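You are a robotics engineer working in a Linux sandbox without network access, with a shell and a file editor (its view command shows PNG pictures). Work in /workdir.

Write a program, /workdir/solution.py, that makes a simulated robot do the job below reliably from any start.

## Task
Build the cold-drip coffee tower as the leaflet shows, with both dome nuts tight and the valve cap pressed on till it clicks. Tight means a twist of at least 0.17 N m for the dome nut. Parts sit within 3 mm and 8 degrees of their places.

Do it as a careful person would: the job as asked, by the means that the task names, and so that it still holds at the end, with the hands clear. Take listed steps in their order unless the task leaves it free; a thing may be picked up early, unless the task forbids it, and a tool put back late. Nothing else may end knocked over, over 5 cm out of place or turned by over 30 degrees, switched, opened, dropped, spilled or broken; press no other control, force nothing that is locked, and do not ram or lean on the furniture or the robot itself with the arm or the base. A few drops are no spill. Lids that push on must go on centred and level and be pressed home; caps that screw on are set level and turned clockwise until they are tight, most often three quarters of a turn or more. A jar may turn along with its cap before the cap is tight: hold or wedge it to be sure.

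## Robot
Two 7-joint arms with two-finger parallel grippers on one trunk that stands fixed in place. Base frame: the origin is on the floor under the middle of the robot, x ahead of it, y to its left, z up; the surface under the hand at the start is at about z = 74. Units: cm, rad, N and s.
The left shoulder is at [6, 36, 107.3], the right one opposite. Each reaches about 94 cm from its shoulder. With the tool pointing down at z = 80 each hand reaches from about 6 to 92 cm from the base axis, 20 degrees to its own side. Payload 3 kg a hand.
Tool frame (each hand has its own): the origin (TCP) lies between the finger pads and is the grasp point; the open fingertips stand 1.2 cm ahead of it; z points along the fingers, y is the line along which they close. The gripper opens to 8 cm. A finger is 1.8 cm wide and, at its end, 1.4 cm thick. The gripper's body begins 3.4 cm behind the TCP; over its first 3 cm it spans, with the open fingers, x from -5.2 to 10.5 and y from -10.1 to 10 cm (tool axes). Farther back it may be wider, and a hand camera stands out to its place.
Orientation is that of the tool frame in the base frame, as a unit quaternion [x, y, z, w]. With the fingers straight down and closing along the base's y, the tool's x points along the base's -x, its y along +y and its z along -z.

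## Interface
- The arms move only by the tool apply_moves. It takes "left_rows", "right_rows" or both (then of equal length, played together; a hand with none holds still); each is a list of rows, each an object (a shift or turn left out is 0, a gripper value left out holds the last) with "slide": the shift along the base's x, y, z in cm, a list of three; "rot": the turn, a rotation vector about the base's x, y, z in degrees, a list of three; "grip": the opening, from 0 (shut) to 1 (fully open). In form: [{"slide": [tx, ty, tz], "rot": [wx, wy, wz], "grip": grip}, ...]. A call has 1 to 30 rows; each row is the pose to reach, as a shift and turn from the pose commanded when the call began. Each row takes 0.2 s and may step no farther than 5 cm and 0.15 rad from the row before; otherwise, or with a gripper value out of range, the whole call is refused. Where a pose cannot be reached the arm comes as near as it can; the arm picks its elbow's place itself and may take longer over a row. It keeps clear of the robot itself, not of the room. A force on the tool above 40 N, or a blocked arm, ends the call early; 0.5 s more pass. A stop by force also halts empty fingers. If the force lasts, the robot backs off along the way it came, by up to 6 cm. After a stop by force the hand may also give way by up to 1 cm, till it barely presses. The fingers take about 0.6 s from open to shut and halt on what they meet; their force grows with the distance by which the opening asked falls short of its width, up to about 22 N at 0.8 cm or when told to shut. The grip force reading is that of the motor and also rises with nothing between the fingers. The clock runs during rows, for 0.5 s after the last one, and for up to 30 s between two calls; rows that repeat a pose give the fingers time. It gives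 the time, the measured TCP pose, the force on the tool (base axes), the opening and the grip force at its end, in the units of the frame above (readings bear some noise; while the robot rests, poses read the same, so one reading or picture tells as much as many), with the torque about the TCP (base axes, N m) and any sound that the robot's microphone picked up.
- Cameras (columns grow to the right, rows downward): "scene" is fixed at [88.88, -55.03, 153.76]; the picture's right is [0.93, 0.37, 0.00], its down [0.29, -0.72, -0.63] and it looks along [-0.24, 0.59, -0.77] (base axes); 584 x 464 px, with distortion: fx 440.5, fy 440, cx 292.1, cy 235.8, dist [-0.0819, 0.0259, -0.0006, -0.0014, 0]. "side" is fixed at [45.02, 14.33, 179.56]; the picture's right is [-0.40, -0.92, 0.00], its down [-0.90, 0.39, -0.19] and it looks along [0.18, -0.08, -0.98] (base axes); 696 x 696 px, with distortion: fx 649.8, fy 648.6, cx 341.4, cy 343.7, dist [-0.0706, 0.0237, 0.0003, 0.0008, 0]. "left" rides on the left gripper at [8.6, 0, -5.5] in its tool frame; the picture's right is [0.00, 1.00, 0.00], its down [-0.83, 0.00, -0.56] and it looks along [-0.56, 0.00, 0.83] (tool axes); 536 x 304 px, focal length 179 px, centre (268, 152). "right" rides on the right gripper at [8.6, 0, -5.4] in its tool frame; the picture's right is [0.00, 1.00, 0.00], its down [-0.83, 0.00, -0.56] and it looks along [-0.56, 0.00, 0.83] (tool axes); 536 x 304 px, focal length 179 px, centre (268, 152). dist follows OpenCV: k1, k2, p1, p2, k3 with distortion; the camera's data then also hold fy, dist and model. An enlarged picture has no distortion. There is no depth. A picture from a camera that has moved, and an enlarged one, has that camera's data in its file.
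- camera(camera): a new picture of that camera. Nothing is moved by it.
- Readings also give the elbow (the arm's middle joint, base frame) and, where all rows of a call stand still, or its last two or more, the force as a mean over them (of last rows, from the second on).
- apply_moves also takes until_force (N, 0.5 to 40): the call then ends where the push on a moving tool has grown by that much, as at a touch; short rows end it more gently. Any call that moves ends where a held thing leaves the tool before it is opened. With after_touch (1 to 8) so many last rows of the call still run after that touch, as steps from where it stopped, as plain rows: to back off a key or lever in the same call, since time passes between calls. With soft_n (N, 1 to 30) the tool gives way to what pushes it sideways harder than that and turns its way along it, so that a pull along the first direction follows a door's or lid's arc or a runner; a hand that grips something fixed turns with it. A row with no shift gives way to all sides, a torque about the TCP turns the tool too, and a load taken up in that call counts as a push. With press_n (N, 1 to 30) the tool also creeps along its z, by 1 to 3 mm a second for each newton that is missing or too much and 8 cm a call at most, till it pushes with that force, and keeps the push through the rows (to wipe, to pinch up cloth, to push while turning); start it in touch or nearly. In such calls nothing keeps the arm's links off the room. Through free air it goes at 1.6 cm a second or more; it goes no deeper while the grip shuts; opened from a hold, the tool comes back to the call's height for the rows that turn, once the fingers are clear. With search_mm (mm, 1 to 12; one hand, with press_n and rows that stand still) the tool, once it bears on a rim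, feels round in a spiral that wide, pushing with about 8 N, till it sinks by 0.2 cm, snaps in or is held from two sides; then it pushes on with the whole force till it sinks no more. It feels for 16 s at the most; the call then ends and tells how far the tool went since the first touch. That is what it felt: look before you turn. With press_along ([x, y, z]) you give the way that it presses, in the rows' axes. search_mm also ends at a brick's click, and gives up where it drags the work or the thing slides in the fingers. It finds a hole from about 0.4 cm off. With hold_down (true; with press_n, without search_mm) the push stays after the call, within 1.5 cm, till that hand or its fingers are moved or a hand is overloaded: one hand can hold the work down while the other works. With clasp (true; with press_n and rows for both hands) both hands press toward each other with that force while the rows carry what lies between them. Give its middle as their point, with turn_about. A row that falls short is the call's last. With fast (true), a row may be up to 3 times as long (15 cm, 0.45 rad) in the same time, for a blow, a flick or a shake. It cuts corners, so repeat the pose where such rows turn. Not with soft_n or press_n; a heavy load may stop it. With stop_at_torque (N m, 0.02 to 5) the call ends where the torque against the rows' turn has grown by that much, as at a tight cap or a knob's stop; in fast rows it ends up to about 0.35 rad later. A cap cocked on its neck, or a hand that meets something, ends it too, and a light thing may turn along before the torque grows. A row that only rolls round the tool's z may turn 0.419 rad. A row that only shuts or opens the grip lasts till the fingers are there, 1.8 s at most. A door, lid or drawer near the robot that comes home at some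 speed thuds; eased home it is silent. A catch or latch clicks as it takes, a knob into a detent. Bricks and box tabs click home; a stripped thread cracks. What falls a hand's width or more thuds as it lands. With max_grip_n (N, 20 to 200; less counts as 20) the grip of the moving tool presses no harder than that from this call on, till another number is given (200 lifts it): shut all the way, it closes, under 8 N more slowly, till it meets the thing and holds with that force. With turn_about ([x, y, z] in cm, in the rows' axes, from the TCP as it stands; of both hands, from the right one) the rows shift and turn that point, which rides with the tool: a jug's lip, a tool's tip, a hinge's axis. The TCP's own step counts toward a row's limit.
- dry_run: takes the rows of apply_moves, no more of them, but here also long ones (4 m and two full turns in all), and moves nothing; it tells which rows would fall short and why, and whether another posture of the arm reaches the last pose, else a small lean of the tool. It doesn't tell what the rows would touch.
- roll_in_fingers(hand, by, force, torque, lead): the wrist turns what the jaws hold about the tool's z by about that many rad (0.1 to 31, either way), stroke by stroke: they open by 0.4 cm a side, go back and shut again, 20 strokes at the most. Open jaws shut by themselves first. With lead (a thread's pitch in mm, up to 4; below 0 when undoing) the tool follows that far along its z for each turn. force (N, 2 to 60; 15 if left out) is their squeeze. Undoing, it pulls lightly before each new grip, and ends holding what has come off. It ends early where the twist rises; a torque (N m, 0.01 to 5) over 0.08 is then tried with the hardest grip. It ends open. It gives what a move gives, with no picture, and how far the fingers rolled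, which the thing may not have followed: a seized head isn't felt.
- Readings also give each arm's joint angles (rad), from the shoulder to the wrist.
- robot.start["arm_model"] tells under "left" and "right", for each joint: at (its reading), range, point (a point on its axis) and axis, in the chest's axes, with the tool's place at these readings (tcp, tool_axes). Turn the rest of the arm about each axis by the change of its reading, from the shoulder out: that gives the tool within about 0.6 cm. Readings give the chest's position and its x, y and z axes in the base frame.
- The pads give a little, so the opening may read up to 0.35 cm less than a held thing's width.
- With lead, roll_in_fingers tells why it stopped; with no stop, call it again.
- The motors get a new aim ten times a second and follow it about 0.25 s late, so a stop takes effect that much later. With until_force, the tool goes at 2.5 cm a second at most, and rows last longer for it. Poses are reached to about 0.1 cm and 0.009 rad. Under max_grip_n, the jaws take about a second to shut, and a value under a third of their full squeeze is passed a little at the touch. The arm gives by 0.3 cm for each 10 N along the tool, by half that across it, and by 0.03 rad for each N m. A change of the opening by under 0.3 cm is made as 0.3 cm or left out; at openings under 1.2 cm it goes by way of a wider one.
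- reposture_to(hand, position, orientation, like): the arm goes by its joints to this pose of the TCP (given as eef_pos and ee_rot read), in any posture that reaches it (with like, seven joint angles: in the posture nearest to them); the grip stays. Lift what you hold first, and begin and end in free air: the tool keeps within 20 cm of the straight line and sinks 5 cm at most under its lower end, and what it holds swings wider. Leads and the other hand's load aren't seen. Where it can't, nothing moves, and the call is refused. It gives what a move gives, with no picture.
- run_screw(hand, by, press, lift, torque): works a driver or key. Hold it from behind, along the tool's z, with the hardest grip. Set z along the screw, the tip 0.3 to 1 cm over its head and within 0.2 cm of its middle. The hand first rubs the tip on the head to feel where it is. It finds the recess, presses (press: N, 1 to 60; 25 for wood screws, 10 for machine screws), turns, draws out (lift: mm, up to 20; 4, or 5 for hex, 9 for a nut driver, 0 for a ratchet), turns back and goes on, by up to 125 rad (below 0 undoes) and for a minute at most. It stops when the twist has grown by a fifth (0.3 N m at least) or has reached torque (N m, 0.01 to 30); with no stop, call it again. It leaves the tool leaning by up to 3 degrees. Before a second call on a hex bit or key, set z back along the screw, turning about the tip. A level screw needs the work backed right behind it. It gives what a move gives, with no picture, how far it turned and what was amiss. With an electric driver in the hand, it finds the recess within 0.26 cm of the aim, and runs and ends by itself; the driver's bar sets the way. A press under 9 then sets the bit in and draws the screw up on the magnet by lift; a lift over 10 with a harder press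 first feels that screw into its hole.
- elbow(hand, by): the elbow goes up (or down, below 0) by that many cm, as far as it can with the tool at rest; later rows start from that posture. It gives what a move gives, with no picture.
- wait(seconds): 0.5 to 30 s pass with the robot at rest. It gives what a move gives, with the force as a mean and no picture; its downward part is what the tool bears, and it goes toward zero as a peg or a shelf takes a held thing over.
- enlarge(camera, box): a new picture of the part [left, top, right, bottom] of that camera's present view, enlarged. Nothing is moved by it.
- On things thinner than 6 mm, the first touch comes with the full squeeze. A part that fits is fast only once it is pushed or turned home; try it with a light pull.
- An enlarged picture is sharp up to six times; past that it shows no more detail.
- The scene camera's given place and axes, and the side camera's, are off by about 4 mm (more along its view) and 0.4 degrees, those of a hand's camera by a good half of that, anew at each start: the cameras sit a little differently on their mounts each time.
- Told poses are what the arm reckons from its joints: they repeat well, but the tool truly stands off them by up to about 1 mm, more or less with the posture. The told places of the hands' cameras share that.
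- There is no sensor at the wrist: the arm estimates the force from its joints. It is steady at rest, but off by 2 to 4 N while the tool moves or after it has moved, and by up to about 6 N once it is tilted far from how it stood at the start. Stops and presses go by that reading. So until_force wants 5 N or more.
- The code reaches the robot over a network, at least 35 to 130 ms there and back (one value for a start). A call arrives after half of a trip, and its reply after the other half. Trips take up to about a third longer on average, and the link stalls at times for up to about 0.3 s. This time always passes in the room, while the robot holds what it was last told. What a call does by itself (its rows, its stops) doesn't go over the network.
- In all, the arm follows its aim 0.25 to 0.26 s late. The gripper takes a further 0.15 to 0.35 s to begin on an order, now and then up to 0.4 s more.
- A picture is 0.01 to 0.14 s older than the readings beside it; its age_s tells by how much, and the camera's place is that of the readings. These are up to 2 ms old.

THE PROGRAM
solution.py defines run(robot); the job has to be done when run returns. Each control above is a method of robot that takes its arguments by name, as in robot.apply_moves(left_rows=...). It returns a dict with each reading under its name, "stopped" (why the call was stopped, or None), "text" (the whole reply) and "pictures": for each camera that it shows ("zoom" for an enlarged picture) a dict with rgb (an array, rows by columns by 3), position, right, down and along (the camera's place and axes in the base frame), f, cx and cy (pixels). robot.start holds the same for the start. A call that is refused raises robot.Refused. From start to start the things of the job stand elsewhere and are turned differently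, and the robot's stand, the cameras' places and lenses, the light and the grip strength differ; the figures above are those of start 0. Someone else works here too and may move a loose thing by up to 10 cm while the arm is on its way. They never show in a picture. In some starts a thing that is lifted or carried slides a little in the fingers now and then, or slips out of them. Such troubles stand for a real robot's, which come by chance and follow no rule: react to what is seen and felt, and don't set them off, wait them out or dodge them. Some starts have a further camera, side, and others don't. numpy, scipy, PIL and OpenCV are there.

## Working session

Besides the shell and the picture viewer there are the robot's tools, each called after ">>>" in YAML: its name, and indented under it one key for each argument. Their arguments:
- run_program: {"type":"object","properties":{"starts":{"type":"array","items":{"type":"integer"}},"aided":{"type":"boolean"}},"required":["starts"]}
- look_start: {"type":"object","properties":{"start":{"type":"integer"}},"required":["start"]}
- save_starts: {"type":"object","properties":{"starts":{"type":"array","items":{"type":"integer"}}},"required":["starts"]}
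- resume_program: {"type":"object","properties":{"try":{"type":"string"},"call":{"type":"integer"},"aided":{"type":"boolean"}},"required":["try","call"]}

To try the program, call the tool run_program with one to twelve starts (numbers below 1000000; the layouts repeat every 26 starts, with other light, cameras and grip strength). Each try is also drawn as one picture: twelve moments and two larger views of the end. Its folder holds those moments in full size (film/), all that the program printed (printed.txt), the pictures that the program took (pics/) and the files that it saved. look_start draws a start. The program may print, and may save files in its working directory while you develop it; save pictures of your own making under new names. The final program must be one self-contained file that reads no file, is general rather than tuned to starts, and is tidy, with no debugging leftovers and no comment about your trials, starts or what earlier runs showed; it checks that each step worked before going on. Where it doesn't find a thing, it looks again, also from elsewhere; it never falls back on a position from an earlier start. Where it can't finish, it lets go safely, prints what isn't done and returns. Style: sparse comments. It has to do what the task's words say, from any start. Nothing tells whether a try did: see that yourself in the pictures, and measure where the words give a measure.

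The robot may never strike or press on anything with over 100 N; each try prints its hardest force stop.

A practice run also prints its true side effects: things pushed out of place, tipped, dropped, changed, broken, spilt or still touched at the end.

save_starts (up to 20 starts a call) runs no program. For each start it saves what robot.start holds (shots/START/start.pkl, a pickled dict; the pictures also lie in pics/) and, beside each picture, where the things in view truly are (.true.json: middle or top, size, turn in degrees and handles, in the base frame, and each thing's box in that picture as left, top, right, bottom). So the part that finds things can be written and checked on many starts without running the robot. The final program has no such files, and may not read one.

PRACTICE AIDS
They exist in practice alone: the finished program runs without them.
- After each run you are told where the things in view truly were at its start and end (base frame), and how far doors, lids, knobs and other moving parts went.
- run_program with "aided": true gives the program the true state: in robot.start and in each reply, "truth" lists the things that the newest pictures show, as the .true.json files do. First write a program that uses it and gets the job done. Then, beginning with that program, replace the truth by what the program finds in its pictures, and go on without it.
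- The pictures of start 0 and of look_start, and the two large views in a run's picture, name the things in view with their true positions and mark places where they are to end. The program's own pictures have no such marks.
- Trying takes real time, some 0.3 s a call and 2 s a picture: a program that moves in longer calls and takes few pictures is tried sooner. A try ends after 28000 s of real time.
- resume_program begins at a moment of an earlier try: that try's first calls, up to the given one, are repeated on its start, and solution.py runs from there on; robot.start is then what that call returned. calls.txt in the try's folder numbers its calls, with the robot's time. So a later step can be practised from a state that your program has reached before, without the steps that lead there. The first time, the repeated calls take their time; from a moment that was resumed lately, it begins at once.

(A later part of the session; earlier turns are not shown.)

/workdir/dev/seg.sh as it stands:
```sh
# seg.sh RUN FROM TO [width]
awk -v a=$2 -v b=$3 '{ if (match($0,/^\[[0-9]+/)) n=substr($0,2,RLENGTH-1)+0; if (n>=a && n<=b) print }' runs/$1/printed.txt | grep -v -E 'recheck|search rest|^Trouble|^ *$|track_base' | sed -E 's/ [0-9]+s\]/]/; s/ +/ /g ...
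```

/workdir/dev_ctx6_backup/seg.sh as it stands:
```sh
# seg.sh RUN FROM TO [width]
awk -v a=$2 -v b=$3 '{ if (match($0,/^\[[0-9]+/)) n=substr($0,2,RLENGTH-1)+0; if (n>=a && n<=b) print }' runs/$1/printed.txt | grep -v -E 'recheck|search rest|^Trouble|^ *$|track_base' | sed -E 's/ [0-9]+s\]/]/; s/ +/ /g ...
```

```bash
cd /workdir && cat dev/p9_build.py
```

```text
# ---------------------------------------------------------------- building

HOVER = 2.2
TIGHT = 0.19
AWKWARD = 8
ATTEMPTS = 6
RETRY_SHIFTS = np.array([(0, 0, 0), (0, 0, 0), (0.17, 0, 0), (-0.17, 0, 0), (0, 0.17, 0), (0, -0.17, 0)])


class Builder(World):
    def __init__(self, robot):
        super().__init__(robot)
        self.tried, self.doubts = [], []

    def place_of(self, step):
        kind, side, z = STEPS[step]
        return Body(kind, self.tower[0].T @ pose((side * POST_X, 0, z)))

    def parents(self, step):
        return [self.tower[k] for k in PARENTS[step]]

    def mouth(self, step, body):
        """Where a member of the tower takes the part of that step."""
        place = self.place_of(step)
        x = POST_X * round(carry(inverse(body.T), place.T[:3, 3])[0] / POST_X) * (body.width > POST_X)
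        return np.r_[carry(body.T, (x, 0, 3.0 if place.kind == 'needle' else body.height))[:2], place.T[2, 3]]

    def seat_of(self, step, end):
        """The planned end pose, brought onto the parts that take it as they now stand."""
        kind, parents = STEPS[step][0], self.parents(step)
        mouths = [self.mouth(step, body) for body in parents[:2 if kind == 'shelf' else 1]]
        line = mouths[0] - mouths[1] if kind == 'shelf' else parents[0].T[:3, 0]
        turn = 0 if kind in ROUND else (np.degrees(np.arctan2(line[1], line[0])) - yaw_of(end) + 45) % 90 - 45
        return pose(np.mean(mouths, 0), spin(Z, turn) @ end[:3, :3])

    def goal(self, step, scene, tower):
        place, grip = self.place_of(step), GRIPS[STEPS[step][0]]
        site = self.rig.arms, place.at(shifted(place.T, grip.drop * Z)), scene, grip.depth + HOVER - grip.drop, retreat(place)
        if place.kind != 'nut':
            return Site(*site)
        posts = [body for body in tower if body.kind == 'upper post']
        return NutSite(sorted(posts, key=lambda post: post is not tower[PARENTS[step][0]]), *site)

    def at_seat(self, part):
        return together(part, self.place_of(len(self.tower) - 1))

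    def plan(self, step, tower, loose):
        """The part that is best taken for a step, its ways to its place, and that place."""
        parts, options = [part for part in loose if part.kind == STEPS[step][0]], []
        for part in [part for part in parts if together(part, self.place_of(step))] or parts:
            rest = [body for body in loose if body is not part]
            scene = Scene(tower + rest + self.fixtures, clutter=self.clutter)
            goal = self.goal(step, scene, tower)
            if part.kind == 'nut' and together(part, goal.part):
                part.T = pose(part.T[:3, 3], goal.part.T[:3, :3])
                return part, transfers(goal, goal), goal
            blocked = any(covers(body, part) or goal.part.distance(body.skin()).min() < 0 for body in rest)
            options.append((part, [] if blocked else transfers(Site(self.rig.arms, part, scene), goal), goal))
        if not options:
            raise Trouble(f'no {STEPS[step][0]} is found')
        return min(options, key=lambda option: (price(option[1]), -option[0].centre[2]))

    def prospects(self):
        """The loose parts with their places, and the cost of bringing them there when their turn comes."""
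        tower, loose, found = list(self.tower), list(self.loose), []
        for step in range(len(tower) - 1, len(STEPS)):
            if any(part.kind == STEPS[step][0] for part in loose):
                part, ways, goal = self.plan(step, tower, loose)
                loose.remove(part)
                found.append((part, goal, price(ways)))
            tower.append(self.place_of(step))
        return found

    def spots(self, part, leaning, shunned):
        """Poses in which the part could be put down for a while, the handiest first, each with the pose
        that it settles in."""
        for holder in self.fixtures:
            for x in (4.6, -4.6) if part.kind in VESSELS and holder.kind == 'holder' else ():
                if all(body.distance(carry(holder.T, (x, 0, 6))) > 3.3 for body in self.bodies(part, holder)):
                    yield (holder.T @ pose((x, 0, 0.9)),) * 2
        grid = np.stack(np.meshgrid(np.arange(36, 90), np.arange(-52, 53), TABLE + 1.0, indexing='ij'), -1)[:, :, 0]
        inside = np.apply_along_axis(lambda point: cv2.pointPolygonTest(self.area, point[:2], True), 2, grid)
        gaps = [body.distance(grid + rise * Z) for body in self.bodies(part) for rise in (0, 2)]
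        gaps += [body.distance(grid) - 8 for body in shunned]
        room = np.float32(np.min(gaps + [Scene([], clutter=self.clutter).room(grid) + 1, inside + 1.5], 0))
        effort = np.hypot(grid[..., 0] - 56, grid[..., 1] / 2) / 4
        for rest, settled in staging_rests(part, leaning):
            found = []
            for yaw in range(0, 360 if any(rest) else 1 if part.kind in ROUND else 180, 45):
                poses = [resting(part.kind, (*tilts, 0), yaw).T for tilts in (rest, settled)]
                outline = cv2.convexHull(np.int32(np.round(part.at(poses[0]).skin()[:, 1::-1]) + 12))
                gap = cv2.erode(room, cv2.fillConvexPoly(np.zeros((25, 25), np.uint8), outline, 1))
                cost = np.where(gap > 0.8, effort - np.minimum(gap, 6), np.inf)
                for _ in range(10 if rest == settled else 4):
                    if np.isfinite(cost.min()):
                        spot = grid.reshape(-1, 3)[cost.argmin()]
                        found.append((cost.min(), tuple(shifted(T, spot * (1, 1, 0)) for T in poses)))
                        cost[np.linalg.norm(grid - spot, axis=2) < 11] = np.inf
            yield from (poses for _, poses in sorted(found, key=lambda pair: pair[0]))

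    def stage(self, part, goal, now, shunned=()):
        """Puts a part down where it is easier to bring to its goal from, if there is such a place."""
        if self.at_seat(part) or any(covers(body, part) for body in self.loose if body is not part):
            return False
        arms, scene = self.rig.arms, Scene(self.bodies(part), clutter=self.clutter)
        source, best, stuck = Site(arms, part, scene), (np.inf, None), now > 1.5 * AWKWARD
        for T, settled in self.spots(part, stuck, shunned):
            ways = transfers(source, Site(arms, part.at(T), scene), (6, 9, 9, 0)[:3 + stuck])
            if price(ways) < min(best[0], now - 1):
                onward = transfers(Site(arms, part.at(settled), goal.scene), goal, (6, 0))
                best = min(best, (max(price(ways), price(onward)), ways), key=lambda pair: pair[0])
            if best[0] < (9 if stuck else 5.5):
                break
        if best[0] >= now - 1:
            return False
        way = self.choose(best[1])
        self.pick(part, way)
        self.put_down(way.hand, way.end)
        self.tried = []
        if part.worth == np.inf:
            self.survey()
        return True

    def make_room(self, part, place):
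        """Moves aside the nearest thing that may be in the way of a part or of its place."""
        def distance(entry):
            return min(body.distance(entry[0].skin()).min() for body in (part, place))

        near = [entry for entry in self.prospects() if entry[0] is not part and distance(entry) < 8]
        return any(self.stage(body, goal, np.inf, (part, place)) for body, goal, _ in sorted(near, key=distance))

    def choose(self, ways):
        """The best way, counting against it those like it that have just failed."""
        way = min(ways, key=lambda way: way.cost + sum(1 + 2 * (way.number == old.number)
                                                       for old in self.tried if old.hand == way.hand))
        self.tried.append(way)
        return way

    def grasp(self, part, way):
        rig, hand, grip = self.rig, way.hand, GRIPS[part.kind]
        balls, part.worth = hand_balls(grip.width + grip.gap), np.inf

        def short_by(distance):
            T = part.T @ way.hold
            lowest = np.min(carry(T, balls[:, :3])[:, 2] - balls[:, 3])
            return backed(shifted(T, max(TABLE + 0.05 - lowest, 0) * Z), distance)

        self.travel(hand, short_by(BACK_OFF), grip.width + grip.gap)
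        for _ in range(3):
            seen = part.at(part.T)
            if refit(seen, rig.watch(hand, part.skin()), self.bodies(part), 0.7) < (0.22 if part.ringed else 0.45):
                raise Trouble(f'the {part.kind} is no longer where it was')
            moved, part.T = np.abs(seen.skin() - part.skin()).max(), seen.T
            rig.settle(hand, short_by(BACK_OFF if moved > 0.5 else BACK_OFF - 1))
            if moved <= 0.5:
                break
        if rig.feel(hand, short_by(0.3), 10, 0.5):
            raise Trouble(f'the hand met something on its way to the {part.kind}')
        rig.settle(hand, short_by(0))
        hold = inverse(part.T) @ rig.tool(hand)
        if not -0.65 < rig.jaws(hand, 0) - grip.width < 0.15:
            raise Trouble(f'the {part.kind} is not in the fingers')
        self.loose.remove(part)
        self.held[hand] = part, hold

    def pick(self, part, way):
        self.grasp(part, way)
        if self.at_seat(part):
            rise = GRIPS[part.kind].depth + HOVER
        else:
            rise, part.origin = LIFT, part.T
        self.rig.move(way.hand, shifted(self.rig.tool(way.hand), rise * Z), step=1.5)
        self.look_at_held(way.hand)

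    def look_at_held(self, hand):
        self.track_held(hand, self.rig.watch(hand, self.in_hands()[0].skin()))

    def release(self, hand):
        rig, (part, hold) = self.rig, self.held.pop(hand)
        part.T, part.worth = rig.tool(hand) @ inverse(hold), 0
        self.loose.append(part)
        self.withdraw(hand, GRIPS[part.kind].width + GRIPS[part.kind].gap, retreat(part))

    def withdraw(self, hand, opening, by=BACK_OFF):
        if self.rig.gripping(hand):
            self.rig.jaws(hand, opening)
        self.rig.move(hand, backed(self.rig.tool(hand), by), step=1.5)

    def put_down(self, hand, end):
        rig, part = self.rig, self.held[hand][0]
        self.travel(hand, shifted(end, LIFT * Z) @ self.held[hand][1])
        with suppress(Trouble):
            self.look_at_held(hand)
        deepest = part.at(end).skin()[:, 2].min() - TABLE + 1.2
        for shift in RETRY_SHIFTS[1:]:
            rig.settle(hand, shifted(end, shift + (LIFT - 1) * Z) @ self.held[hand][1])
            if not rig.feel(hand, shifted(end, shift - deepest * Z) @ self.held[hand][1], 6):
                raise Trouble(f'nothing bears the {part.kind}')
            if self.in_hands()[0].T[2, 3] - end[2, 3] < 0.8:
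                break
        self.release(hand)
        worth = refit(part, rig.watch(hand, part.skin()), self.bodies(part))
        part.worth = worth if worth > 0.7 and is_borne(part, self.bodies(part)) else np.inf
        self.park(hand)

    def aim(self, hand, step, end):
        """Looks at the held part together with what takes it, and gives its end pose."""
        part, parents = self.in_hands()[0], self.parents(step)
        points = np.vstack([body.skin() for body in parents])
        views = self.rig.watch(hand, np.vstack([part.skin(), points[np.linalg.norm(points - end[:3, 3], axis=1) < 11]]))
        self.track_held(hand, views)
        if part.kind != 'shelf':
            self.track(parents, views)
        return self.seat_of(step, end)

    def stands(self, hand, end):
        """Whether the held post has gone onto its peg, and not swung or slid past it."""
        self.look_at_held(hand)
        off = self.in_hands()[0].T[:3, 3] - end[:3, 3]
        return np.hypot(*off[:2]) < 0.7 and off[2] < 0.8

    def insert(self, hand, step, end):
        """Brings the held part into its seat."""
        rig, part, grip = self.rig, self.held[hand][0], GRIPS[STEPS[step][0]]

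        def over(height, shift=0):
            return shifted(end, height * Z + shift) @ self.held[hand][1]

        def seated():
            return abs(self.in_hands()[0].T[2, 3] - end[2, 3] - grip.drop - grip.stand / 2) < 0.35 + grip.stand / 2

        end = self.seat_of(step, end)
        self.travel(hand, over(grip.depth + HOVER))
        self.track_base(hand)
        end = self.aim(hand, step, end)
        for shift in RETRY_SHIFTS:
            rig.move(hand, over(grip.depth + 1.0), step=1.2)
            end = self.aim(hand, step, end)
            rig.settle(hand, over(grip.depth + 0.45, shift))
            if part.kind == 'lid':
                if rig.feel(hand, over(grip.depth - 1.0, shift), 7):
                    continue
                self.look_at_held(hand)
                if angle(part.T[:3, 2], Z) > 4:
                    continue
                end = pose(self.mouth(step, self.parents(step)[1]), end[:3, :3])
                rig.settle(hand, over(grip.depth - 1.2))
            met = rig.feel(hand, over(grip.drop or -0.8, shift), 8)
            if met and not seated() and part.width < 1.5:
                rig.feel_round(hand)
            if seated() and (met or grip.drop) and ('post' not in part.kind or self.stands(hand, end)):
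                return end
        rig.move(hand, over(grip.depth + HOVER), step=1.2)
        raise Trouble(f'the {part.kind} does not go into its seat')

    def steady(self, hand, post, hold):
        """Takes hold of a post from the side and brings it upright and square."""
        rig, step = self.rig, self.tower.index(post) - 1
        self.travel(hand, backed(post.T @ hold, BACK_OFF), 3.6)
        self.track_base(hand)
        self.track([post], rig.watch(hand, post.skin()))
        place = self.place_of(step).T
        square = place @ pose(R=spin(Z, 90 * round((yaw_of(post.T) - yaw_of(place)) / 90)))
        T = pose((post.T @ hold)[:3, 3], (square @ hold)[:3, :3])
        rig.settle(hand, backed(T, BACK_OFF - 1))
        if rig.feel(hand, T, 10, 0.5) or not 1.7 < rig.jaws(hand, 0) < 2.3:
            raise Trouble('the post is not in the fingers')
        rig.settle(hand, shifted(square @ hold, (rig.tool(hand) - square @ hold)[2, 3] * Z))
        post.T = square

    def free_turn(self, hand, seated, axis, way):
        """How many degrees the hand can turn round the nut, anticlockwise (1) or clockwise (-1)."""
        path = np.array([turned(seated, spin(Z, way * turn), axis) for turn in range(5, 171, 5)])
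        scene = self.scene(hand)
        scene.balls[:, 3] -= 0.4
        ease, gap = self.rig.arms[hand].sweep(self.rig.joints(hand), path, scene, hand_balls(3.7))
        return 5 * int(np.cumprod((ease > 0) & (gap > 0.1)).sum())

    def tighten(self, hand, end):
        """Turns the nut down in strokes, till one after the other is stopped at once by its twist."""
        rig, start, (nut, hold) = self.rig, self.rig.tool(hand), self.held[hand]
        axis, lowest = (start @ inverse(hold))[:3, 3], min((end @ hold)[2, 3] - start[2, 3], 0)
        forth = self.free_turn(hand, shifted(start, lowest * Z), axis, -1)
        back = min(self.free_turn(hand, shifted(start, lowest * Z), axis, 1), 170 - forth)
        if back + forth < 45:
            raise Trouble('there is no room to turn the nut')
        nut.T, nut.worth, at, total, firm = end, 0, 0.0, 0.0, 0
        self.loose.append(self.held.pop(hand)[0])

        def sweep(to, opening=None, step=7.0, **options):
            turns = np.linspace(at, to, int(abs(to - at) / step) + 2)[1:]
            sunk = np.maximum(-0.05 - (total + (opening is None) * (at - turns)) / 3600, lowest)
            path = np.array([shifted(turned(start, spin(Z, turn), axis), z * Z) for turn, z in zip(turns, sunk)])
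            stopped = rig.play({hand: path}, opening, **options)
            return stopped, to + np.degrees(difference(path[-1], rig.tool(hand))[1][2])

        while total < 8.5 * 360 and (firm < 3 or total < 5 * 360):
            stopped, reached = sweep(8 - forth, stop_at_torque=TIGHT)
            firm = firm + 1 if stopped and at - reached < 40 else 0
            total, at = total + max(at - reached, 30), reached
            rig.jaws(hand, 3.7)
            at = sweep(back, 3.7)[1]
            if not 2.25 < rig.jaws(hand, 0) < 2.7:
                raise Trouble('the nut is not in the fingers')
        sweep(back - 37, step=3.0)
        self.withdraw(hand, 3.7, retreat(nut))

    def clicked(self, part):
        return part.kind == 'cap' and 'snap' in self.rig.sounds and self.at_seat(part)

    def press_cap(self, hand, end):
        for force in (14, 20, 26):
            if not self.clicked(self.in_hands()[0]):
                self.rig.feel(hand, shifted(end, -1.0 * Z) @ self.held[hand][1], force, 0.2)
        if not self.clicked(self.in_hands()[0]):
            raise Trouble('the cap did not click')

    def inspect(self, hand, part, end):
        """Looks at a part in its seat, from elsewhere if need be. Tells whether it is seen, and whether it sits right."""
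        turns = [2 * X, 2 * Y] + ([] if part.kind in ROUND else [2 * Z])
        motions, views = motions_at(end[:3, 3], turns, [0.08 * X, 0.08 * Y, 0.25 * Z]), []
        for vantage in [None] + vantages(self.rig.arms[hand], part.centre, 20, self.scene(hand), 2):
            if vantage is not None:
                self.travel(hand, vantage)
            points, part.T = part.at(end).skin(), end
            views += [self.rig.look(hand, points)] if views else self.rig.watch(hand, points)
            seen = best_fit(part, leanings(part), views, self.bodies(part), motions, 0.4) > part.fair_share
            off, lean = part.T[:3, 3] - end[:3, 3], angle(part.T[:3, 2], Z) / (2 if part.kind == 'needle' else 1)
            if seen and abs(off[2]) < 0.3 and np.hypot(*off[:2]) < 0.5 and lean < 5:
                return True, True
        return seen, False

    def verify(self, hand, part, end):
        """Takes a part that was felt to go home as built in, unless it is seen to sit badly or to lie elsewhere."""
        seen, sits = self.inspect(hand, part, end)
        if seen and not sits and len(self.tried) < 2 and part.kind not in ('filter', 'nut', 'cap'):
            raise Trouble(f'the {part.kind} does not sit in its place')
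        if not seen:
            part.T, part.worth = end, np.inf
            self.park(hand)
            self.survey()
            if part in self.loose and not self.at_seat(part):
                raise Trouble(f'the {part.kind} is not in its place')
        if not sits:
            self.doubts.append(len(self.tower))
        part.T = pose(np.r_[part.T[:2, 3], end[2, 3]], part.T[:3, :3]) if sits else end
        (self.loose if part in self.loose else self.missing).remove(part)
        self.tower.append(part)

    def leaves_room(self, helper, T, part, way):
        """Whether the part can be picked up while the helping hand is at that pose."""
        arms = self.rig.arms
        scene = Scene(self.bodies(part), arms[helper].all_balls(arms[helper].posture(T[None])[0], 3.2))
        return arms[way.hand].rate((part.T @ way.hold)[None], scene, 4.0, LIFT, BACK_OFF)[0][0] < way.cost + 1

    def screw_on(self, step, part, way, goal):
        hand, helper, own = way.hand, other(way.hand), self.parents(step)[0]
        post, hold = goal.steady[hand, way.number]
        if self.at_seat(part):
            self.steady(helper, post, hold)
            self.grasp(part, way)
            end = self.seat_of(step, way.end)
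        elif len(self.tried) < 2 and self.leaves_room(helper, post.T @ hold, part, way):
            self.steady(helper, post, hold)
            self.pick(part, way)
            end = self.insert(hand, step, way.end)
        else:
            self.pick(part, way)
            self.travel(hand, self.rig.arms[hand].home)
            self.steady(helper, post, hold)
            end = self.insert(hand, step, way.end)
        self.tighten(hand, end)
        if post is not own:
            for _, hold, _ in side_holds(self.rig.arms[hand], own, self.scene(hand))[:1]:
                self.steady(hand, own, hold)
                self.withdraw(hand, 3.6)
        self.withdraw(helper, 3.6)
        self.park(helper)
        return end

    def set_on(self, step, part, way):
        rig, hand = self.rig, way.hand
        if self.clicked(part):
            return self.seat_of(step, way.end)
        if part.kind == 'shelf':
            self.travel(hand, shifted(way.end, (GRIPS['shelf'].depth + HOVER) * Z) @ way.hold)
            self.track_base(hand)
            self.track(self.parents(step), rig.watch(hand, np.vstack([post.skin() for post in self.parents(step)])))
        self.pick(part, way)
        end = self.insert(hand, step, way.end)
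        if part.kind == 'cap':
            self.press_cap(hand, end)
        self.release(hand)
        return end

    def do_step(self, step):
        part, ways, goal = self.plan(step, self.tower, self.loose)
        for _ in range(3):
            if price(ways) <= AWKWARD:
                break
            if not self.stage(part, goal, price(ways)) and (ways or not self.make_room(part, goal.part)):
                break
            part, ways, goal = self.plan(step, self.tower, self.loose)
        if not ways:
            part.worth = np.inf
            raise Trouble(f'no way is found to bring the {part.kind} to its place')
        way = self.choose(ways)
        end = self.screw_on(step, part, way, goal) if part.kind == 'nut' else self.set_on(step, part, way)
        self.verify(way.hand, part, end)
        self.tried = []
        self.park(way.hand)

    def let_go(self):
        """Puts back what is held and takes both hands out of the way."""
        rig = self.rig
        for hand, (part, hold) in list(self.held.items()):
            part.T = rig.tool(hand) @ inverse(hold)
            if rig.width(hand) < 0.5 * GRIPS[part.kind].width or rig.has_dropped(hand):
                self.missing.append(self.held.pop(hand)[0])
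            elif self.clicked(part):
                self.release(hand)
        for hand in sorted(HANDS, key=lambda hand: hand in self.held):
            if hand in self.held:
                self.put_down(hand, self.held[hand][0].origin)
            elif not self.parked(hand):
                self.withdraw(hand, rig.width(hand) + 1.2)
            self.park(hand)

    def carry_on(self, failures):
        if self.tower:
            self.let_go()
        self.survey(max(failures - 1, 0))
        pending = [entry for entry in self.prospects() if entry[2] > AWKWARD]
        while len(self.tower) <= len(STEPS):
            pending = [entry for entry in pending if entry[0] in self.loose and not self.stage(*entry)]
            self.do_step(len(self.tower) - 1)

    def build(self):
        failures = Counter()
        while len(self.tower) <= len(STEPS) and failures[len(self.tower)] < ATTEMPTS:
            try:
                self.carry_on(failures[len(self.tower)])
            except Exception as trouble:
                print('Trouble:', trouble)
                failures[len(self.tower)] += 1
        for _ in range(3):
            with suppress(Exception):
                self.let_go()
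        for number, (kind, _, _) in enumerate(STEPS, 1):
            if number >= len(self.tower):
                print(f'Not done: step {number}, the {kind}.')
            elif number in self.doubts:
                print(f'Step {number}: the {kind} was felt to go home, but not seen to sit right.')


def staging_rests(part, leaning):
    """Roll and pitch at which a part may be let go on the table, each with those that it settles at."""
    if part.height > 8:
        return [((0, pitch),) * 2 for pitch in LYING[part.kind]]
    tilts = [(12, 0), (22, 0)] if part.kind == 'shelf' else [(0, 22), (0, 42)] if part.height < 5 else []
    return [(tilt, (0, 0)) for tilt in [(0, 0)] + (tilts if leaning else [])]


def covers(upper, lower):
    """Whether a thing lies on another."""
    if upper.kind == lower.kind == 'shelf':
        return upper.distance(lower.skin() + 1.2 * Z).min() < -0.3
    return upper.centre[2] > lower.centre[2] + 0.6 and lower.distance(upper.skin() - 0.6 * Z).min() < -0.3


def run(robot):
    Builder(robot).build()
```

```bash
cd /workdir && cat dev/p8_world.py dev/p7_rig.py
```

```text
# ---------------------------------------------------------------- keeping track of things

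SURVEY = (((46, 40), (46, -8)), ((46, 8), (46, -42)), ((66, 4), (66, -40)), ((66, 40), (66, -4)))
SURVEY_SHIFTS = np.array([(0, 0), (-6, 6), (-3, -6)])
KIT = ('base', 'full rack', 'leaflet', 'shelf', 'shelf', 'rest', 'holder', 'tank', 'glass', 'flask', 'lid', 'funnel',
       'sieve', 'filter', 'cap', 'nut', 'nut')


class World:
    """What is known of the table, and the moves that keep clear of it."""

    def __init__(self, robot):
        self.rig = Rig(robot)
        self.tower, self.loose, self.fixtures, self.missing = [], [], [], []
        self.clutter, self.area, self.before, self.held = None, None, None, {}

    def bodies(self, *but):
        return [body for body in self.tower + self.loose + self.fixtures if body not in but]

    def round_about(self, *but):
        """All that may hide a thing."""
        return self.bodies(*but) + self.in_hands()

    def scene(self, hand, *but):
        idle = other(hand)
        balls = self.rig.arms[idle].all_balls(self.rig.joints(idle), self.rig.width(idle))
        return Scene(self.bodies(*but), balls, self.clutter)

    def travel(self, hand, goal, opening=None):
        rig, balls = self.rig, hand_balls(max(opening or 0, self.rig.width(hand)))
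        if hand in self.held:
            part, hold = self.held[hand]
            balls = np.vstack([balls, np.insert(part.at(inverse(hold)).skin(), 3, 0, 1)])
        for T in rig.arms[hand].route(rig.joints(hand), rig.tool(hand), goal, self.scene(hand), balls):
            rig.move(hand, T, opening, 3.0 if hand in self.held else 4.5)

    def parked(self, hand):
        return np.linalg.norm(difference(self.rig.tool(hand), self.rig.arms[hand].home)[0]) < 0.5

    def park(self, hand):
        rig, arm = self.rig, self.rig.arms[hand]
        if not self.parked(hand) or rig.width(hand) < 7.5:
            self.travel(hand, arm.home, 8.0)
        if np.abs(rig.joints(hand) - arm.home_joints).max() > 0.15:
            rig.reposture(hand)

    def photograph(self, shift):
        """Views of the whole table, by hand."""
        rig, views = self.rig, {hand: [] for hand in HANDS}
        z = max([112] + [body.T[2, 3] + body.height + 6 for body in self.tower])
        rig.move_both({hand: lifted(rig.tool(hand), z) for hand in HANDS})
        for spots in SURVEY:
            rig.move_both({hand: pose(np.r_[spot + shift, z], DOWN) for hand, spot in zip(HANDS, spots)})
            for hand in HANDS:
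                views[hand].append(rig.panorama(hand))
        rig.move_both({hand: lifted(rig.arms[hand].home, z) for hand in HANDS})
        for hand in HANDS:
            self.park(hand)
        return views

    def calibrate(self, hand, base, wide):
        rig, close = self.rig, []
        near, far = (vantages(rig.arms[hand], base.centre, distance, self.scene(hand), 3) for distance in (27, 41))
        for T in near + far[::-1]:
            self.travel(hand, T)
            close.append(rig.look(hand, base.skin()))
        self.park(hand)
        close.append(rig.look(hand, base.skin()))
        mount, quality = calibrate(base.at(base.T), close + wide, self.bodies(base))
        if len(close) < 4 or quality < 0.45:
            raise Trouble(f'the {hand} camera could not be calibrated')
        rig.mounts[hand] = mount
        for view in wide:
            view.T = view.told @ mount

    def find(self, views):
        """Looks for the missing things. Of those that were seen before, the surest is taken first."""
        def locate(body):
            return Survey(views, self.bodies(), self.before).locate(body)

        guesses = {body: locate(body) for body in self.missing if body.T is not None}
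        for body in sorted(self.missing, key=lambda body: -guesses[body].worth if guesses.get(body) else 0):
            seen = guesses.get(body)
            if body.T is None or seen and any(together(seen, part, 2.5) for part in self.loose):
                seen = locate(body)
            if seen:
                self.missing.remove(body)
                body.T, body.origin, body.worth = seen.T, seen.T, seen.worth
                if body.kind == 'full rack':
                    self.fixtures.append(Body('rack', body.T))
                    self.loose += [Body(kind, body.T @ pose((x, 0, z))) for kind, x, z in RACKED]
                else:
                    group = self.tower if body.kind == 'base' else self.loose if body.kind in GRIPS else self.fixtures
                    group.append(body)

    def take_stock(self, views):
        self.tower, self.loose, self.fixtures, self.missing = [], [], [], [Body(kind) for kind in KIT]
        self.find(views)
        if not self.tower:
            raise Trouble('the base is not to be seen')

    def recheck(self, views):
        """Fits all things anew. Parts that no longer show as well as they did count as missing."""
        for body in [self.tower[0]] + [body for body in self.fixtures if body.kind in ('holder', 'rack')]:
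            seen = body.at(body.T)
            if refit(seen, views, self.bodies(body)) < 0.4:
                seen = Survey(views, self.bodies(body, *self.tower * (body.kind == 'base'))).locate(body) or body
            if body.kind != 'base':
                body.T = seen.T
            elif np.abs(seen.skin() - body.skin()).max() > 0.5:
                self.move_tower(seen.T @ pose(R=spin(Z, 180 * (seen.T[:, 0] @ body.T[:, 0] < 0))))
        for part in [part for part in self.loose if part.worth]:
            seen = part.at(part.T)
            if part.worth < np.inf and refit(seen, views, self.bodies(part)) > min(part.worth - 0.1, 0.85):
                part.T = seen.T
            else:
                self.loose.remove(part)
                self.missing.append(part)

    def survey(self, first=0):
        """Looks over the table, and again from elsewhere while a part is missing."""
        for shift in np.roll(SURVEY_SHIFTS, -first, 0):
            by_hand = self.photograph(shift)
            views = by_hand['left'] + by_hand['right']
            if self.area is None:
                self.take_stock(views)
                for hand in HANDS:
                    self.calibrate(hand, self.tower[0], by_hand[hand])
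                self.take_stock(views)
                feet = np.vstack([body.skin() for body in self.bodies() if body.kind != 'leaflet'])
                self.area = cv2.convexHull(np.float32(feet[:, :2]))
            else:
                self.recheck(views)
                self.find(views)
            self.clutter = clutter_map(views, self.bodies())
            if all(body.kind in ('rest', 'holder', 'leaflet') for body in self.missing):
                self.before = self.before or Survey(views, [body.at(body.T) for body in self.bodies()])
                break
        for view in self.before.views if self.before else ():
            view.cache.clear()

    def track_base(self, hand):
        """Follows the base with all that stands on it, if the camera has it in view."""
        base = self.tower[0]
        if self.rig.sees(hand, base.skin()):
            seen, view, others = base.at(base.T), self.rig.look(hand, base.skin()), self.round_about(base)
            share = fit(seen, [view], others, motions_at(base.centre, [0.7 * Z], [0.2 * X, 0.2 * Y]), 0.5)
            if share > 0.3:
                self.move_tower(seen.T)
            elif share < 0.2 and len(view.edges(base, others, 0.3)[0]) > 100:
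                raise Trouble('the base is no longer where it was')

    def move_tower(self, T):
        move = T @ inverse(self.tower[0].T)
        for body in self.tower:
            body.T = move @ body.T

    def in_hands(self):
        return [part.at(self.rig.tool(hand) @ inverse(hold)) for hand, (part, hold) in self.held.items()]

    def track(self, members, views):
        """Fits members of the tower, which may lean and turn a little in their seats."""
        for body in members:
            turns = [] if body.kind == 'base' else [0.8 * X, 0.8 * Y]
            turns += [] if body.kind in ROUND else [(1.5 if body.kind == 'upper post' else 0.7) * Z]
            seen = body.at(body.T)
            motions = motions_at(body.T[:3, 3], turns, [0.1 * X, 0.1 * Y])
            if best_fit(seen, leanings(body), views, self.round_about(body), motions, 0.3) > 0.25:
                body.T = seen.T

    def track_held(self, hand, views):
        """Fits the part in the fingers. It stays square between the pads, but may slide and swing there."""
        (part, hold), tool = self.held[hand], self.rig.tool(hand)
        across, closing, along = tool[:3, :3].T
        down, large = closing * closing[2] - Z, part.radius > 2
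        motions = motions_at(tool[:3, 3], [(2 if large else 0.7) * closing], [0.3 * down, 0.06 * across, 0.06 * along])
        likely = product((0, 0.6, 1.2), (0,), (0, 8, -8) if large else (0,))
        unlikely = product((-0.6, 0, 0.6, 1.2, 1.9), (0, 0.6, -0.6), (0, 8, -8, 17, -17, 28, -28, 42, -42))
        for slips in (likely, unlikely):
            part.T = tool @ inverse(hold)
            guesses = [shifted(turned(part.T, spin(closing, swing), tool[:3, 3]), sunk * down + side * np.cross(closing, down))
                       for sunk, side, swing in slips if sunk or side or swing]
            share = best_fit(part, guesses, views, self.bodies(), motions, 0.35)
            if share > part.fair_share - 0.08:
                break
        if share < 0.2:
            raise Trouble(f'the {part.kind} is not seen in the fingers')
        self.held[hand] = part, inverse(part.T) @ tool


def leanings(body):
    """The poses into which a part may tip in its seat: only the needle has much play."""
    upright = pose(body.T[:3, 3] + 1.5 * (body.T[:3, 2] - Z))
    return tipped(upright, ((3.3, 6), (6.5, 10))) if body.kind == 'needle' else []


# ---------------------------------------------------------------- the robot

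class Rig:
    """The robot's readings, moves and pictures."""

    def __init__(self, robot):
        self.robot, self.now, self.sounds = robot, dict(robot.start), ''
        self.arms = {hand: Arm(robot.start, hand) for hand in HANDS}
        self.mounts = {hand: np.eye(4) for hand in HANDS}
        self.lenses = {hand: View(self.call('camera', camera=hand)['pictures'][hand]) for hand in HANDS}
        self.cameras = {hand: inverse(self.tool(hand)) @ self.lenses[hand].told for hand in HANDS}

    def call(self, name, **arguments):
        try:
            reply = getattr(self.robot, name)(**arguments)
        except self.robot.Refused as refusal:
            raise Trouble(f'{name} was refused: {refusal}')
        self.now.update(reply)
        self.sounds += str(reply.get('heard', ''))
        return reply

    def tool(self, hand):
        return pose(self.now[hand + '_eef_pos'], Rotation.from_quat(self.now[hand + '_ee_rot']).as_matrix())

    def joints(self, hand):
        return np.array(self.now[hand + '_joint angles'])

    def width(self, hand):
        return self.now[hand + '_gripper_width']

    def gripping(self, hand):
        return self.now[hand + '_finger_force'] > 5

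    def has_dropped(self, hand):
        return f'({hand} hand): the held thing left' in str(self.now.get('stopped'))

    def play(self, paths, opening=None, **options):
        """Leads each hand along its poses. Tells whether a touch or twist that was asked for ended it."""
        grip = {} if opening is None else {'grip': min(opening / 8, 1.0)}
        for first in range(0, max(map(len, paths.values())), 30):
            rows = {hand + '_rows': [
                {'slide': shift.tolist(), 'rot': np.degrees(turn).tolist(), **grip}
                for shift, turn in zip(*difference(self.tool(hand), path[first:first + 30]))]
                for hand, path in paths.items()}
            stopped = self.call('apply_moves', **rows, **options)['stopped']
            if stopped and options and 'asked' in stopped:
                return True
            if stopped:
                raise Trouble(stopped)
        return False

    def move(self, hand, T, opening=None, step=4.5):
        self.play({hand: densely(self.tool(hand), [T], step, eased=True)}, opening)
        if np.linalg.norm(difference(self.tool(hand), T)[0]) > 1.5:
            raise Trouble(f'the {hand} hand fell short')

    def move_both(self, goals):
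        count = max(len(densely(self.tool(hand), [T], 4.5, eased=True)) for hand, T in goals.items())
        share = np.arange(1, count + 1) / count
        self.play({hand: between(self.tool(hand), T, share ** 2 * (3 - 2 * share)) for hand, T in goals.items()})

    def settle(self, hand, T):
        for _ in range(3):
            shift, turn = difference(self.tool(hand), T)
            if np.linalg.norm(shift) > 0.05 or np.linalg.norm(turn) > 0.005:
                self.move(hand, T, step=1.5)

    def feel(self, hand, T, force, step=0.3):
        """Goes slowly toward the pose. Tells whether something was met on the way."""
        return self.play({hand: densely(self.tool(hand), [T], step)}, until_force=force)

    def feel_round(self, hand):
        """Searches, pressing down, for the hole beside which the held part has landed."""
        self.call('apply_moves', **{hand + '_rows': [{}, {}]}, press_n=8, press_along=[0, 0, -1], search_mm=4)

    def jaws(self, hand, opening):
        self.call('apply_moves', **{hand + '_rows': [{'grip': min(opening / 8, 1.0)}]})
        return self.width(hand)

    def reposture(self, hand):
        arm = self.arms[hand]
        self.call('reposture_to', hand=hand, position=arm.home[:3, 3].tolist(), like=arm.home_joints.tolist(),
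                  orientation=Rotation.from_matrix(arm.home[:3, :3]).as_quat().tolist())

    def enlarge(self, hand, box):
        return self.call('enlarge', camera=hand, box=[float(edge) for edge in box])['pictures']['zoom']

    def view(self, hand, picture):
        return View(picture, self.mounts[hand], [hand_body(self.tool(h), self.width(h), h != hand) for h in HANDS])

    def lens(self, hand):
        self.lenses[hand].T = self.tool(hand) @ self.cameras[hand]
        return self.lenses[hand]

    def sees(self, hand, points):
        return self.lens(hand).shows(self.lens(hand).project(points)).mean() > 0.6

    def look(self, hand, points):
        """An enlarged view that takes in the points, as far as the camera does."""
        lens = self.lens(hand)
        uv, margin = lens.project(points), 1.2 * min(lens.scale(points.mean(0)), 20)
        box = np.r_[np.clip(uv.min(0) - margin, 0, lens.size - 40), np.clip(uv.max(0) + margin, 40, lens.size)]
        return self.view(hand, self.enlarge(hand, box))

    def watch(self, hand, points):
        """Views of the points from the working hand and, less sure of its own place, from the other one."""
        views = [self.look(hand, points)]
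        if self.sees(other(hand), points):
            views.append(self.look(other(hand), points))
            views[1].slack = motions_at(views[1].eye, shifts=[0.15 * X, 0.15 * Y, 0.03 * Z])
        return views

    def panorama(self, hand):
        wide = self.call('camera', camera=hand)['pictures'][hand]
        tiles = [self.enlarge(hand, (u, v, u + 178, v + 101)) for u in (90, 268) for v in (0, 101)]
        return self.view(hand, mosaic(wide, tiles))
```

```bash
cd /workdir && sh dev/seg.sh 025_start65 560 1176 200 | head -c 14000
```

```text
[562] stroke False 161 of 161 z 102.46 w 2.45 F [-1.6,1.6,1.5] Tz -0.13 helper F [7.4,-3.1,3.5] Tz -0.63
[566] stroke False 162 of 162 z 102.42 w 2.40 F [0.2,-1.4,2.3] Tz 0.05 helper F [5.7,-1.7,3.7] Tz -0.39
[570] stroke True 9 of 162 z 102.44 w 2.45 F [1.2,-1.2,0.8] Tz 0.02 helper F [3.9,-0.8,3.5] Tz -0.48
[574] stroke False 162 of 162 z 102.40 w 2.45 F [-2.4,-1.9,0.5] Tz -0.06 helper F [7.8,-1.1,3.5] Tz -0.62
[578] stroke False 162 of 162 z 102.31 w 2.40 F [-4.0,0.1,1.8] Tz -0.04 helper F [8.1,-0.2,3.0] Tz -0.67
[582] stroke False 162 of 162 z 102.31 w 2.45 F [-1.3,-1.2,1.1] Tz -0.18 helper F [7.2,-0.9,3.7] Tz -0.67
[586] stroke False 162 of 162 z 102.25 w 2.40 F [-1.9,-2.0,2.7] Tz -0.12 helper F [8.2,-0.6,3.4] Tz -0.73
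[590] stroke False 161 of 162 z 102.19 w 2.42 F [-2.7,-0.9,0.8] Tz 0.09 helper F [7.2,-0.7,3.0] Tz -0.51
[594] stroke True 40 of 162 z 102.19 w 2.45 F [2.6,0.3,1.0] Tz -0.02 helper F [4.2,-1.4,2.8] Tz -0.61
[598] stroke False 161 of 161 z 102.14 w 2.40 F [-2.8,-2.8,2.9] Tz -0.06 helper F [7.9,-0.1,3.7] Tz -0.68
[602] stroke True 7 of 162 z 102.12 w 2.45 F [1.5,0.1,1.3] Tz -0.03 helper F [4.9,-0.2,2.7] Tz -0.62
[606] stroke False 161 of 162 z 102.06 w 2.42 F [-1.5,-2.4,3.1] Tz -0.1 helper F [6.3,0.3,2.4] Tz -0.49
[610] stroke True 33 of 162 z 102.15 w 2.40 F [1.6,-0.5,1.9] Tz -0.07 helper F [4.0,0.0,2.3] Tz -0.46
[614] stroke True 59 of 162 z 102.05 w 2.40 F [1.2,-1.1,1.7] Tz -0.02 helper F [4.5,-0.3,1.9] Tz -0.51
[618] stroke False 162 of 162 z 102.02 w 2.40 F [-2.9,-2.3,1.5] Tz -0.03 helper F [7.2,-0.3,3.4] Tz -0.51
[622] stroke True 68 of 162 z 102.04 w 2.45 F [0.3,-1.6,0.5] Tz -0.02 helper F [4.6,0.2,3.7] Tz -0.57
[626] stroke False 161 of 162 z 101.96 w 2.45 F [-2.3,-3.7,1.4] Tz 0.01 helper F [7.1,0.7,2.3] Tz -0.78
[630] stroke True 2 of 161 z 101.95 w 2.40 F [0.8,-0.6,-0.2] Tz -0.07 helper F [5.4,-0.8,2.7] Tz -0.54
[634] stroke True 4 of 162 z 101.99 w 2.40 F [-1.1,-0.8,0.7] Tz -0.15 helper F [6.0,-1.4,2.3] Tz -0.6
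[638] stroke True 5 of 161 z 101.96 w 2.40 F [0.3,-0.8,0.9] Tz -0.06 helper F [5.6,-1.4,2.8] Tz -0.63
[642] stroke False 36 of 36 z 101.92 w 2.40 F [0.7,-0.8,1.4] Tz -0.02 helper F [5.7,-1.1,2.8] Tz -0.75
[649] inspect nut v2 share 0.65 moved [-0.13 -0.06 -0.03] turn [0.02 -0.3 0. ] ERR [0.2 0.17 -0.11] tilt 0.3/0
[651] STEP 12 nut real 1047
[654] track upper post v2 share 0.72 moved [-0.04 -0.07 0. ] turn [0.4 -1.06 0.2 ] ERR [0.08 0.03 -0.08] tilt 0.5/0 yaw 1.1
[656] feel 10 met False left [-0.01 -0.04 0.02] F [1.1,2.1,1.1]
[660] pick nut [48.15 -17.42 74.86] tilt 0 left cost 5.3 lean 10/10 hold [0. 0. 1.78] to [60.84 -21.7 100.12]
[666] refit nut v1 merit 1.44 share 0.69 moved [-0.19 -0.09 0. ] 
[670] feel 10 met False left [-0.05 -0. 0. ] F [0.4,-0.9,0.4]
[676] held nut shares [([70],70,2)] slid(tool) [-0.01 -0. -0.06] swung [-0. -0.03 -0. ] w 2.40 v1 
[677] apply_moves ['heard: thud','stopped in row 14 (left hand): the held thing left the tool; the commanded pose is now the measured one']
[677] TROUBLE ('stopped in row 14 (left hand): the held thing left the tool; the commanded pose is now the measured one',) carry_on>do_step>screw_on>insert>travel>move>play
[734] search nut [(0.56,[60.8,31.5,74.9],0),(0.53,[53.3,-23.4,74.9],0)]
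[734] search nut fallen [(1.27,[53.7,-23.6,75.2],89),(1.27,[53.7,-23.6,75.2],89)]
[734] awkward [('nut',inf),('cap',7.6)]
[734] pick nut [53.7 -23.56 75.21] tilt 89 right cost 8.1 lean 15/53 hold [-0.77 0. 1.05] to [55.66 2. 74.42]
[738] refit nut v2 merit 1.41 share 0.73 moved [0.03 0.04 -0. ] 
[742] feel 10 met False left [0.05 -0.05 -0.01] F [3.4,-1.1,1.9]
[749] held nut shares [([56],56,2)] slid(tool) [0.02 0. -0.01] swung [-0. 0.03 -0. ] w 2.45 v2 
[754] held nut shares [([60],60,2)] slid(tool) [0.11 -0. -0.01] swung [0. 0.07 -0. ] w 2.45 v2 
[756] feel 6 met True left [0.13 -0.02 1.18] F [1.4,-0.9,3.8]
[760] refit nut v2 merit 1.45 share 0.49 moved [-0.21 -0.09 -0.04] 
[763] STEP 12 nut real 1155
[766] track upper post v2 share 0.74 moved [-0.14 0.07 -0. ] turn [-0.42 -0.23 -0.28] ERR [0.1 0.17 -0.08] tilt 0.5/0 yaw 0.2
[770] feel 10 met False left [0.07 0.01 0.01] F [0.8,3.4,0.9]
[774] pick nut [55.92 1.89 75.18] tilt 17 left cost 5.2 lean 5/20 hold [0. 0. 1.78] to [60.84 -21.7 100.12]
[779] refit nut v1 merit 1.36 share 0.53 moved [-0.26 -0.03 -0.03] 
[783] feel 10 met False left [-0.03 0.04 -0.02] F [0.0,-0.9,0.1]
[789] held nut shares [([41],41,2)] slid(tool) [0.01 0. 0.12] swung [-0. 0. 0.] w 2.38 v1 
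[792] held nut shares [([38],38,2)] slid(tool) [0.01 -0. 0.04] swung [-0. -0.01 0. ] w 2.38 v1 
[792] track upper post v1 share 0.49 moved [0. -0.1 -0. ] turn [0.32 0.25 0.23] ERR [0.04 0. -0.08] tilt 0.4/0 yaw 0.7
[794] held nut shares [([32],32,2),([32],70,134)] slid(tool) [0.04 -0. 0.1 ] swung [0. -17.03 -0. ] w 2.38 v1 
[794] track upper post v1 share 0.55 moved [0.01 -0.07 -0. ] turn [0.33 0.22 -0.42] ERR [0.06 -0.06 -0.08] tilt 0.8/0 yaw 0.3
[798] feel 8 met True left [0.09 -0.07 1.37] F [0.1,0.5,0.3]
[798] free turn -1 0
[798] free turn 1 0
[798] TROUBLE ('there is no room to turn the nut',) run>build>carry_on>do_step>screw_on>tighten
[806] held nut shares [([62],62,2)] slid(tool) [0.01 0. -0.05] swung [-0. -0.03 0. ] w 2.38 v2 
[810] feel 6 met True left [-0. -0.08 1.03] F [0.5,-1.0,-1.0]
[814] refit nut v2 merit 1.40 share 0.59 moved [-0.04 0.02 -0.12] 
[869] awkward [('cap',7.6)]
[869] STEP 12 nut real 1257
[869] pick nut [55.58 1.91 74.86] tilt 0 left cost 5.2 lean 10/10 hold [0. 0. 1.78] to [60.84 -21.7 100.12]
[872] refit nut v2 merit 1.48 share 0.74 moved [-0.05 -0.11 0. ] 
[876] feel 10 met False left [-0.06 -0.06 0.01] F [1.3,0.0,0.6]
[883] held nut shares [([77],77,2)] slid(tool) [-0. -0. -0.05] swung [0. -0.05 0. ] w 2.45 v2 
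[887] track upper post v2 share 0.26 moved [0.07 0.06 -0. ] turn [-0.27 0.94 -0.13] ERR [1.53 -1.2 -1.58] tilt 1.5/1 yaw 2.1
[891] feel 10 met False left [0.02 0.02 -0.03] F [-0.7,1.9,1.0]
[892] TROUBLE ('the post is not in the fingers',) run>build>carry_on>do_step>screw_on>steady
[898] held nut shares [([78],78,2)] slid(tool) [0.02 -0. 0.04] swung [0. -0.05 -0. ] w 2.45 v2 
[900] feel 6 met True left [-0.06 0.01 1.16] F [0.9,-0.7,0.4]
[904] refit nut v2 merit 1.46 share 0.75 moved [0.04 0. 0.04] 
[956] awkward [('cap',7.6)]
[956] STEP 12 nut real 1304
[956] pick nut [55.41 1.84 74.86] tilt 0 right cost 6.2 lean 0/0 hold [0. 0. 1.78] to [60.84 -21.7 100.12]
[963] refit nut v2 merit 1.45 share 0.74 moved [0.1 0.09 0. ] 
[967] feel 10 met False left [0. -0.03 -0.03] F [1.9,0.1,1.5]
[974] held nut shares [([50],50,2)] slid(tool) [-0. 0. 0.08] swung [-0. 0.01 -0. ] w 2.38 v2 
[984] track upper post v2 share 0.14 moved [-0.11 0.01 0. ] turn [0.12 -0.65 0.66] ERR [0.6 -1.76 -0.18] tilt 0.9/16 yaw 0.6
[988] feel 10 met False left [-0.05 0.04 -0.02] F [2.5,-1.6,4.8]
[989] TROUBLE ('the post is not in the fingers',) run>build>carry_on>do_step>screw_on>steady
[1000] held nut shares [([55],55,2)] slid(tool) [-0. -0. 0.05] swung [-0. 0. -0.] w 2.38 v2 
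[1004] feel 6 met True left [0.01 0.06 1.06] F [1.6,-2.3,1.2]
[1008] refit nut v2 merit 1.42 share 0.70 moved [-0.01 0.13 0.14] 
[1064] awkward [('cap',7.5)]
[1064] STEP 12 nut real 1373
[1064] pick nut [55.46 2.01 74.86] tilt 0 right cost 6.3 lean 0/0 hold [0. 0. 1.62] to [60.92 -21.87 100.12]
[1071] refit nut v2 merit 1.48 share 0.73 moved [0.08 0.08 0. ] 
[1075] feel 10 met False left [-0.03 -0.08 0.02] F [2.2,0.4,-1.4]
[1080] apply_moves ['stopped in row 5 (right hand): the held thing left the tool; the commanded pose is now the measured one']
[1080] TROUBLE ('stopped in row 5 (right hand): the held thing left the tool; the commanded pose is now the measured one',) carry_on>do_step>screw_on>pick>move>play
[1137] search nut [(1.24,[55.4,1.2,74.9],0),(0.68,[39.2,-51.0,74.9],0)]
[1137] search nut fallen [(1.32,[55.4,1.2,74.9],0),(1.22,[55.4,1.2,75.2],17)]
[1137] awkward [('cap',7.5)]
[1137] STEP 12 nut real 1417
[1137] pick nut [55.4 1.23 74.86] tilt 0 left cost 5.7 lean 10/10 hold [0. 0. 1.62] to [60.92 -21.87 100.12]
[1140] refit nut v2 merit 1.49 share 0.73 moved [-0.11 -0.06 0. ] 
[1144] feel 10 met False left [-0.04 -0.01 0.05] F [0.2,-0.9,-0.1]
[1151] held nut shares [([76],76,2)] slid(tool) [0. -0. -0.03] swung [-0. -0.05 0. ] w 2.45 v2 
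[1155] track upper post v2 share 0.19 moved [0.06 0.14 -0. ] turn [-0.73 0.11 0.18] ERR [-0.74 -1.53 -0.18] tilt 1.5/19 yaw -2.9
[1159] feel 10 met False left [-0.04 -0.08 -0.01] F [-1.3,0.4,2.4]
[1160] TROUBLE ('the post is not in the fingers',) run>build>carry_on>do_step>screw_on>steady
[1166] held nut shares [([72],72,2)] slid(tool) [0.01 0. -0.02] swung [0. -0.05 0. ] w 2.45 v2 
[1170] feel 6 met True left [-0.02 -0.01 1.23] F [0.9,-2.2,-0.4]
[1174] refit nut v2 merit 1.46 share 0.72 moved [0.03 -0.06 -0.03] 
Not done: step 13,the nut.
Not done: step 14,the tank.
Not done: step 15,the needle.
Not done: step 16,the lid.
Not done: step 17,the cap.
[1176] END tower 12 real 1452
```

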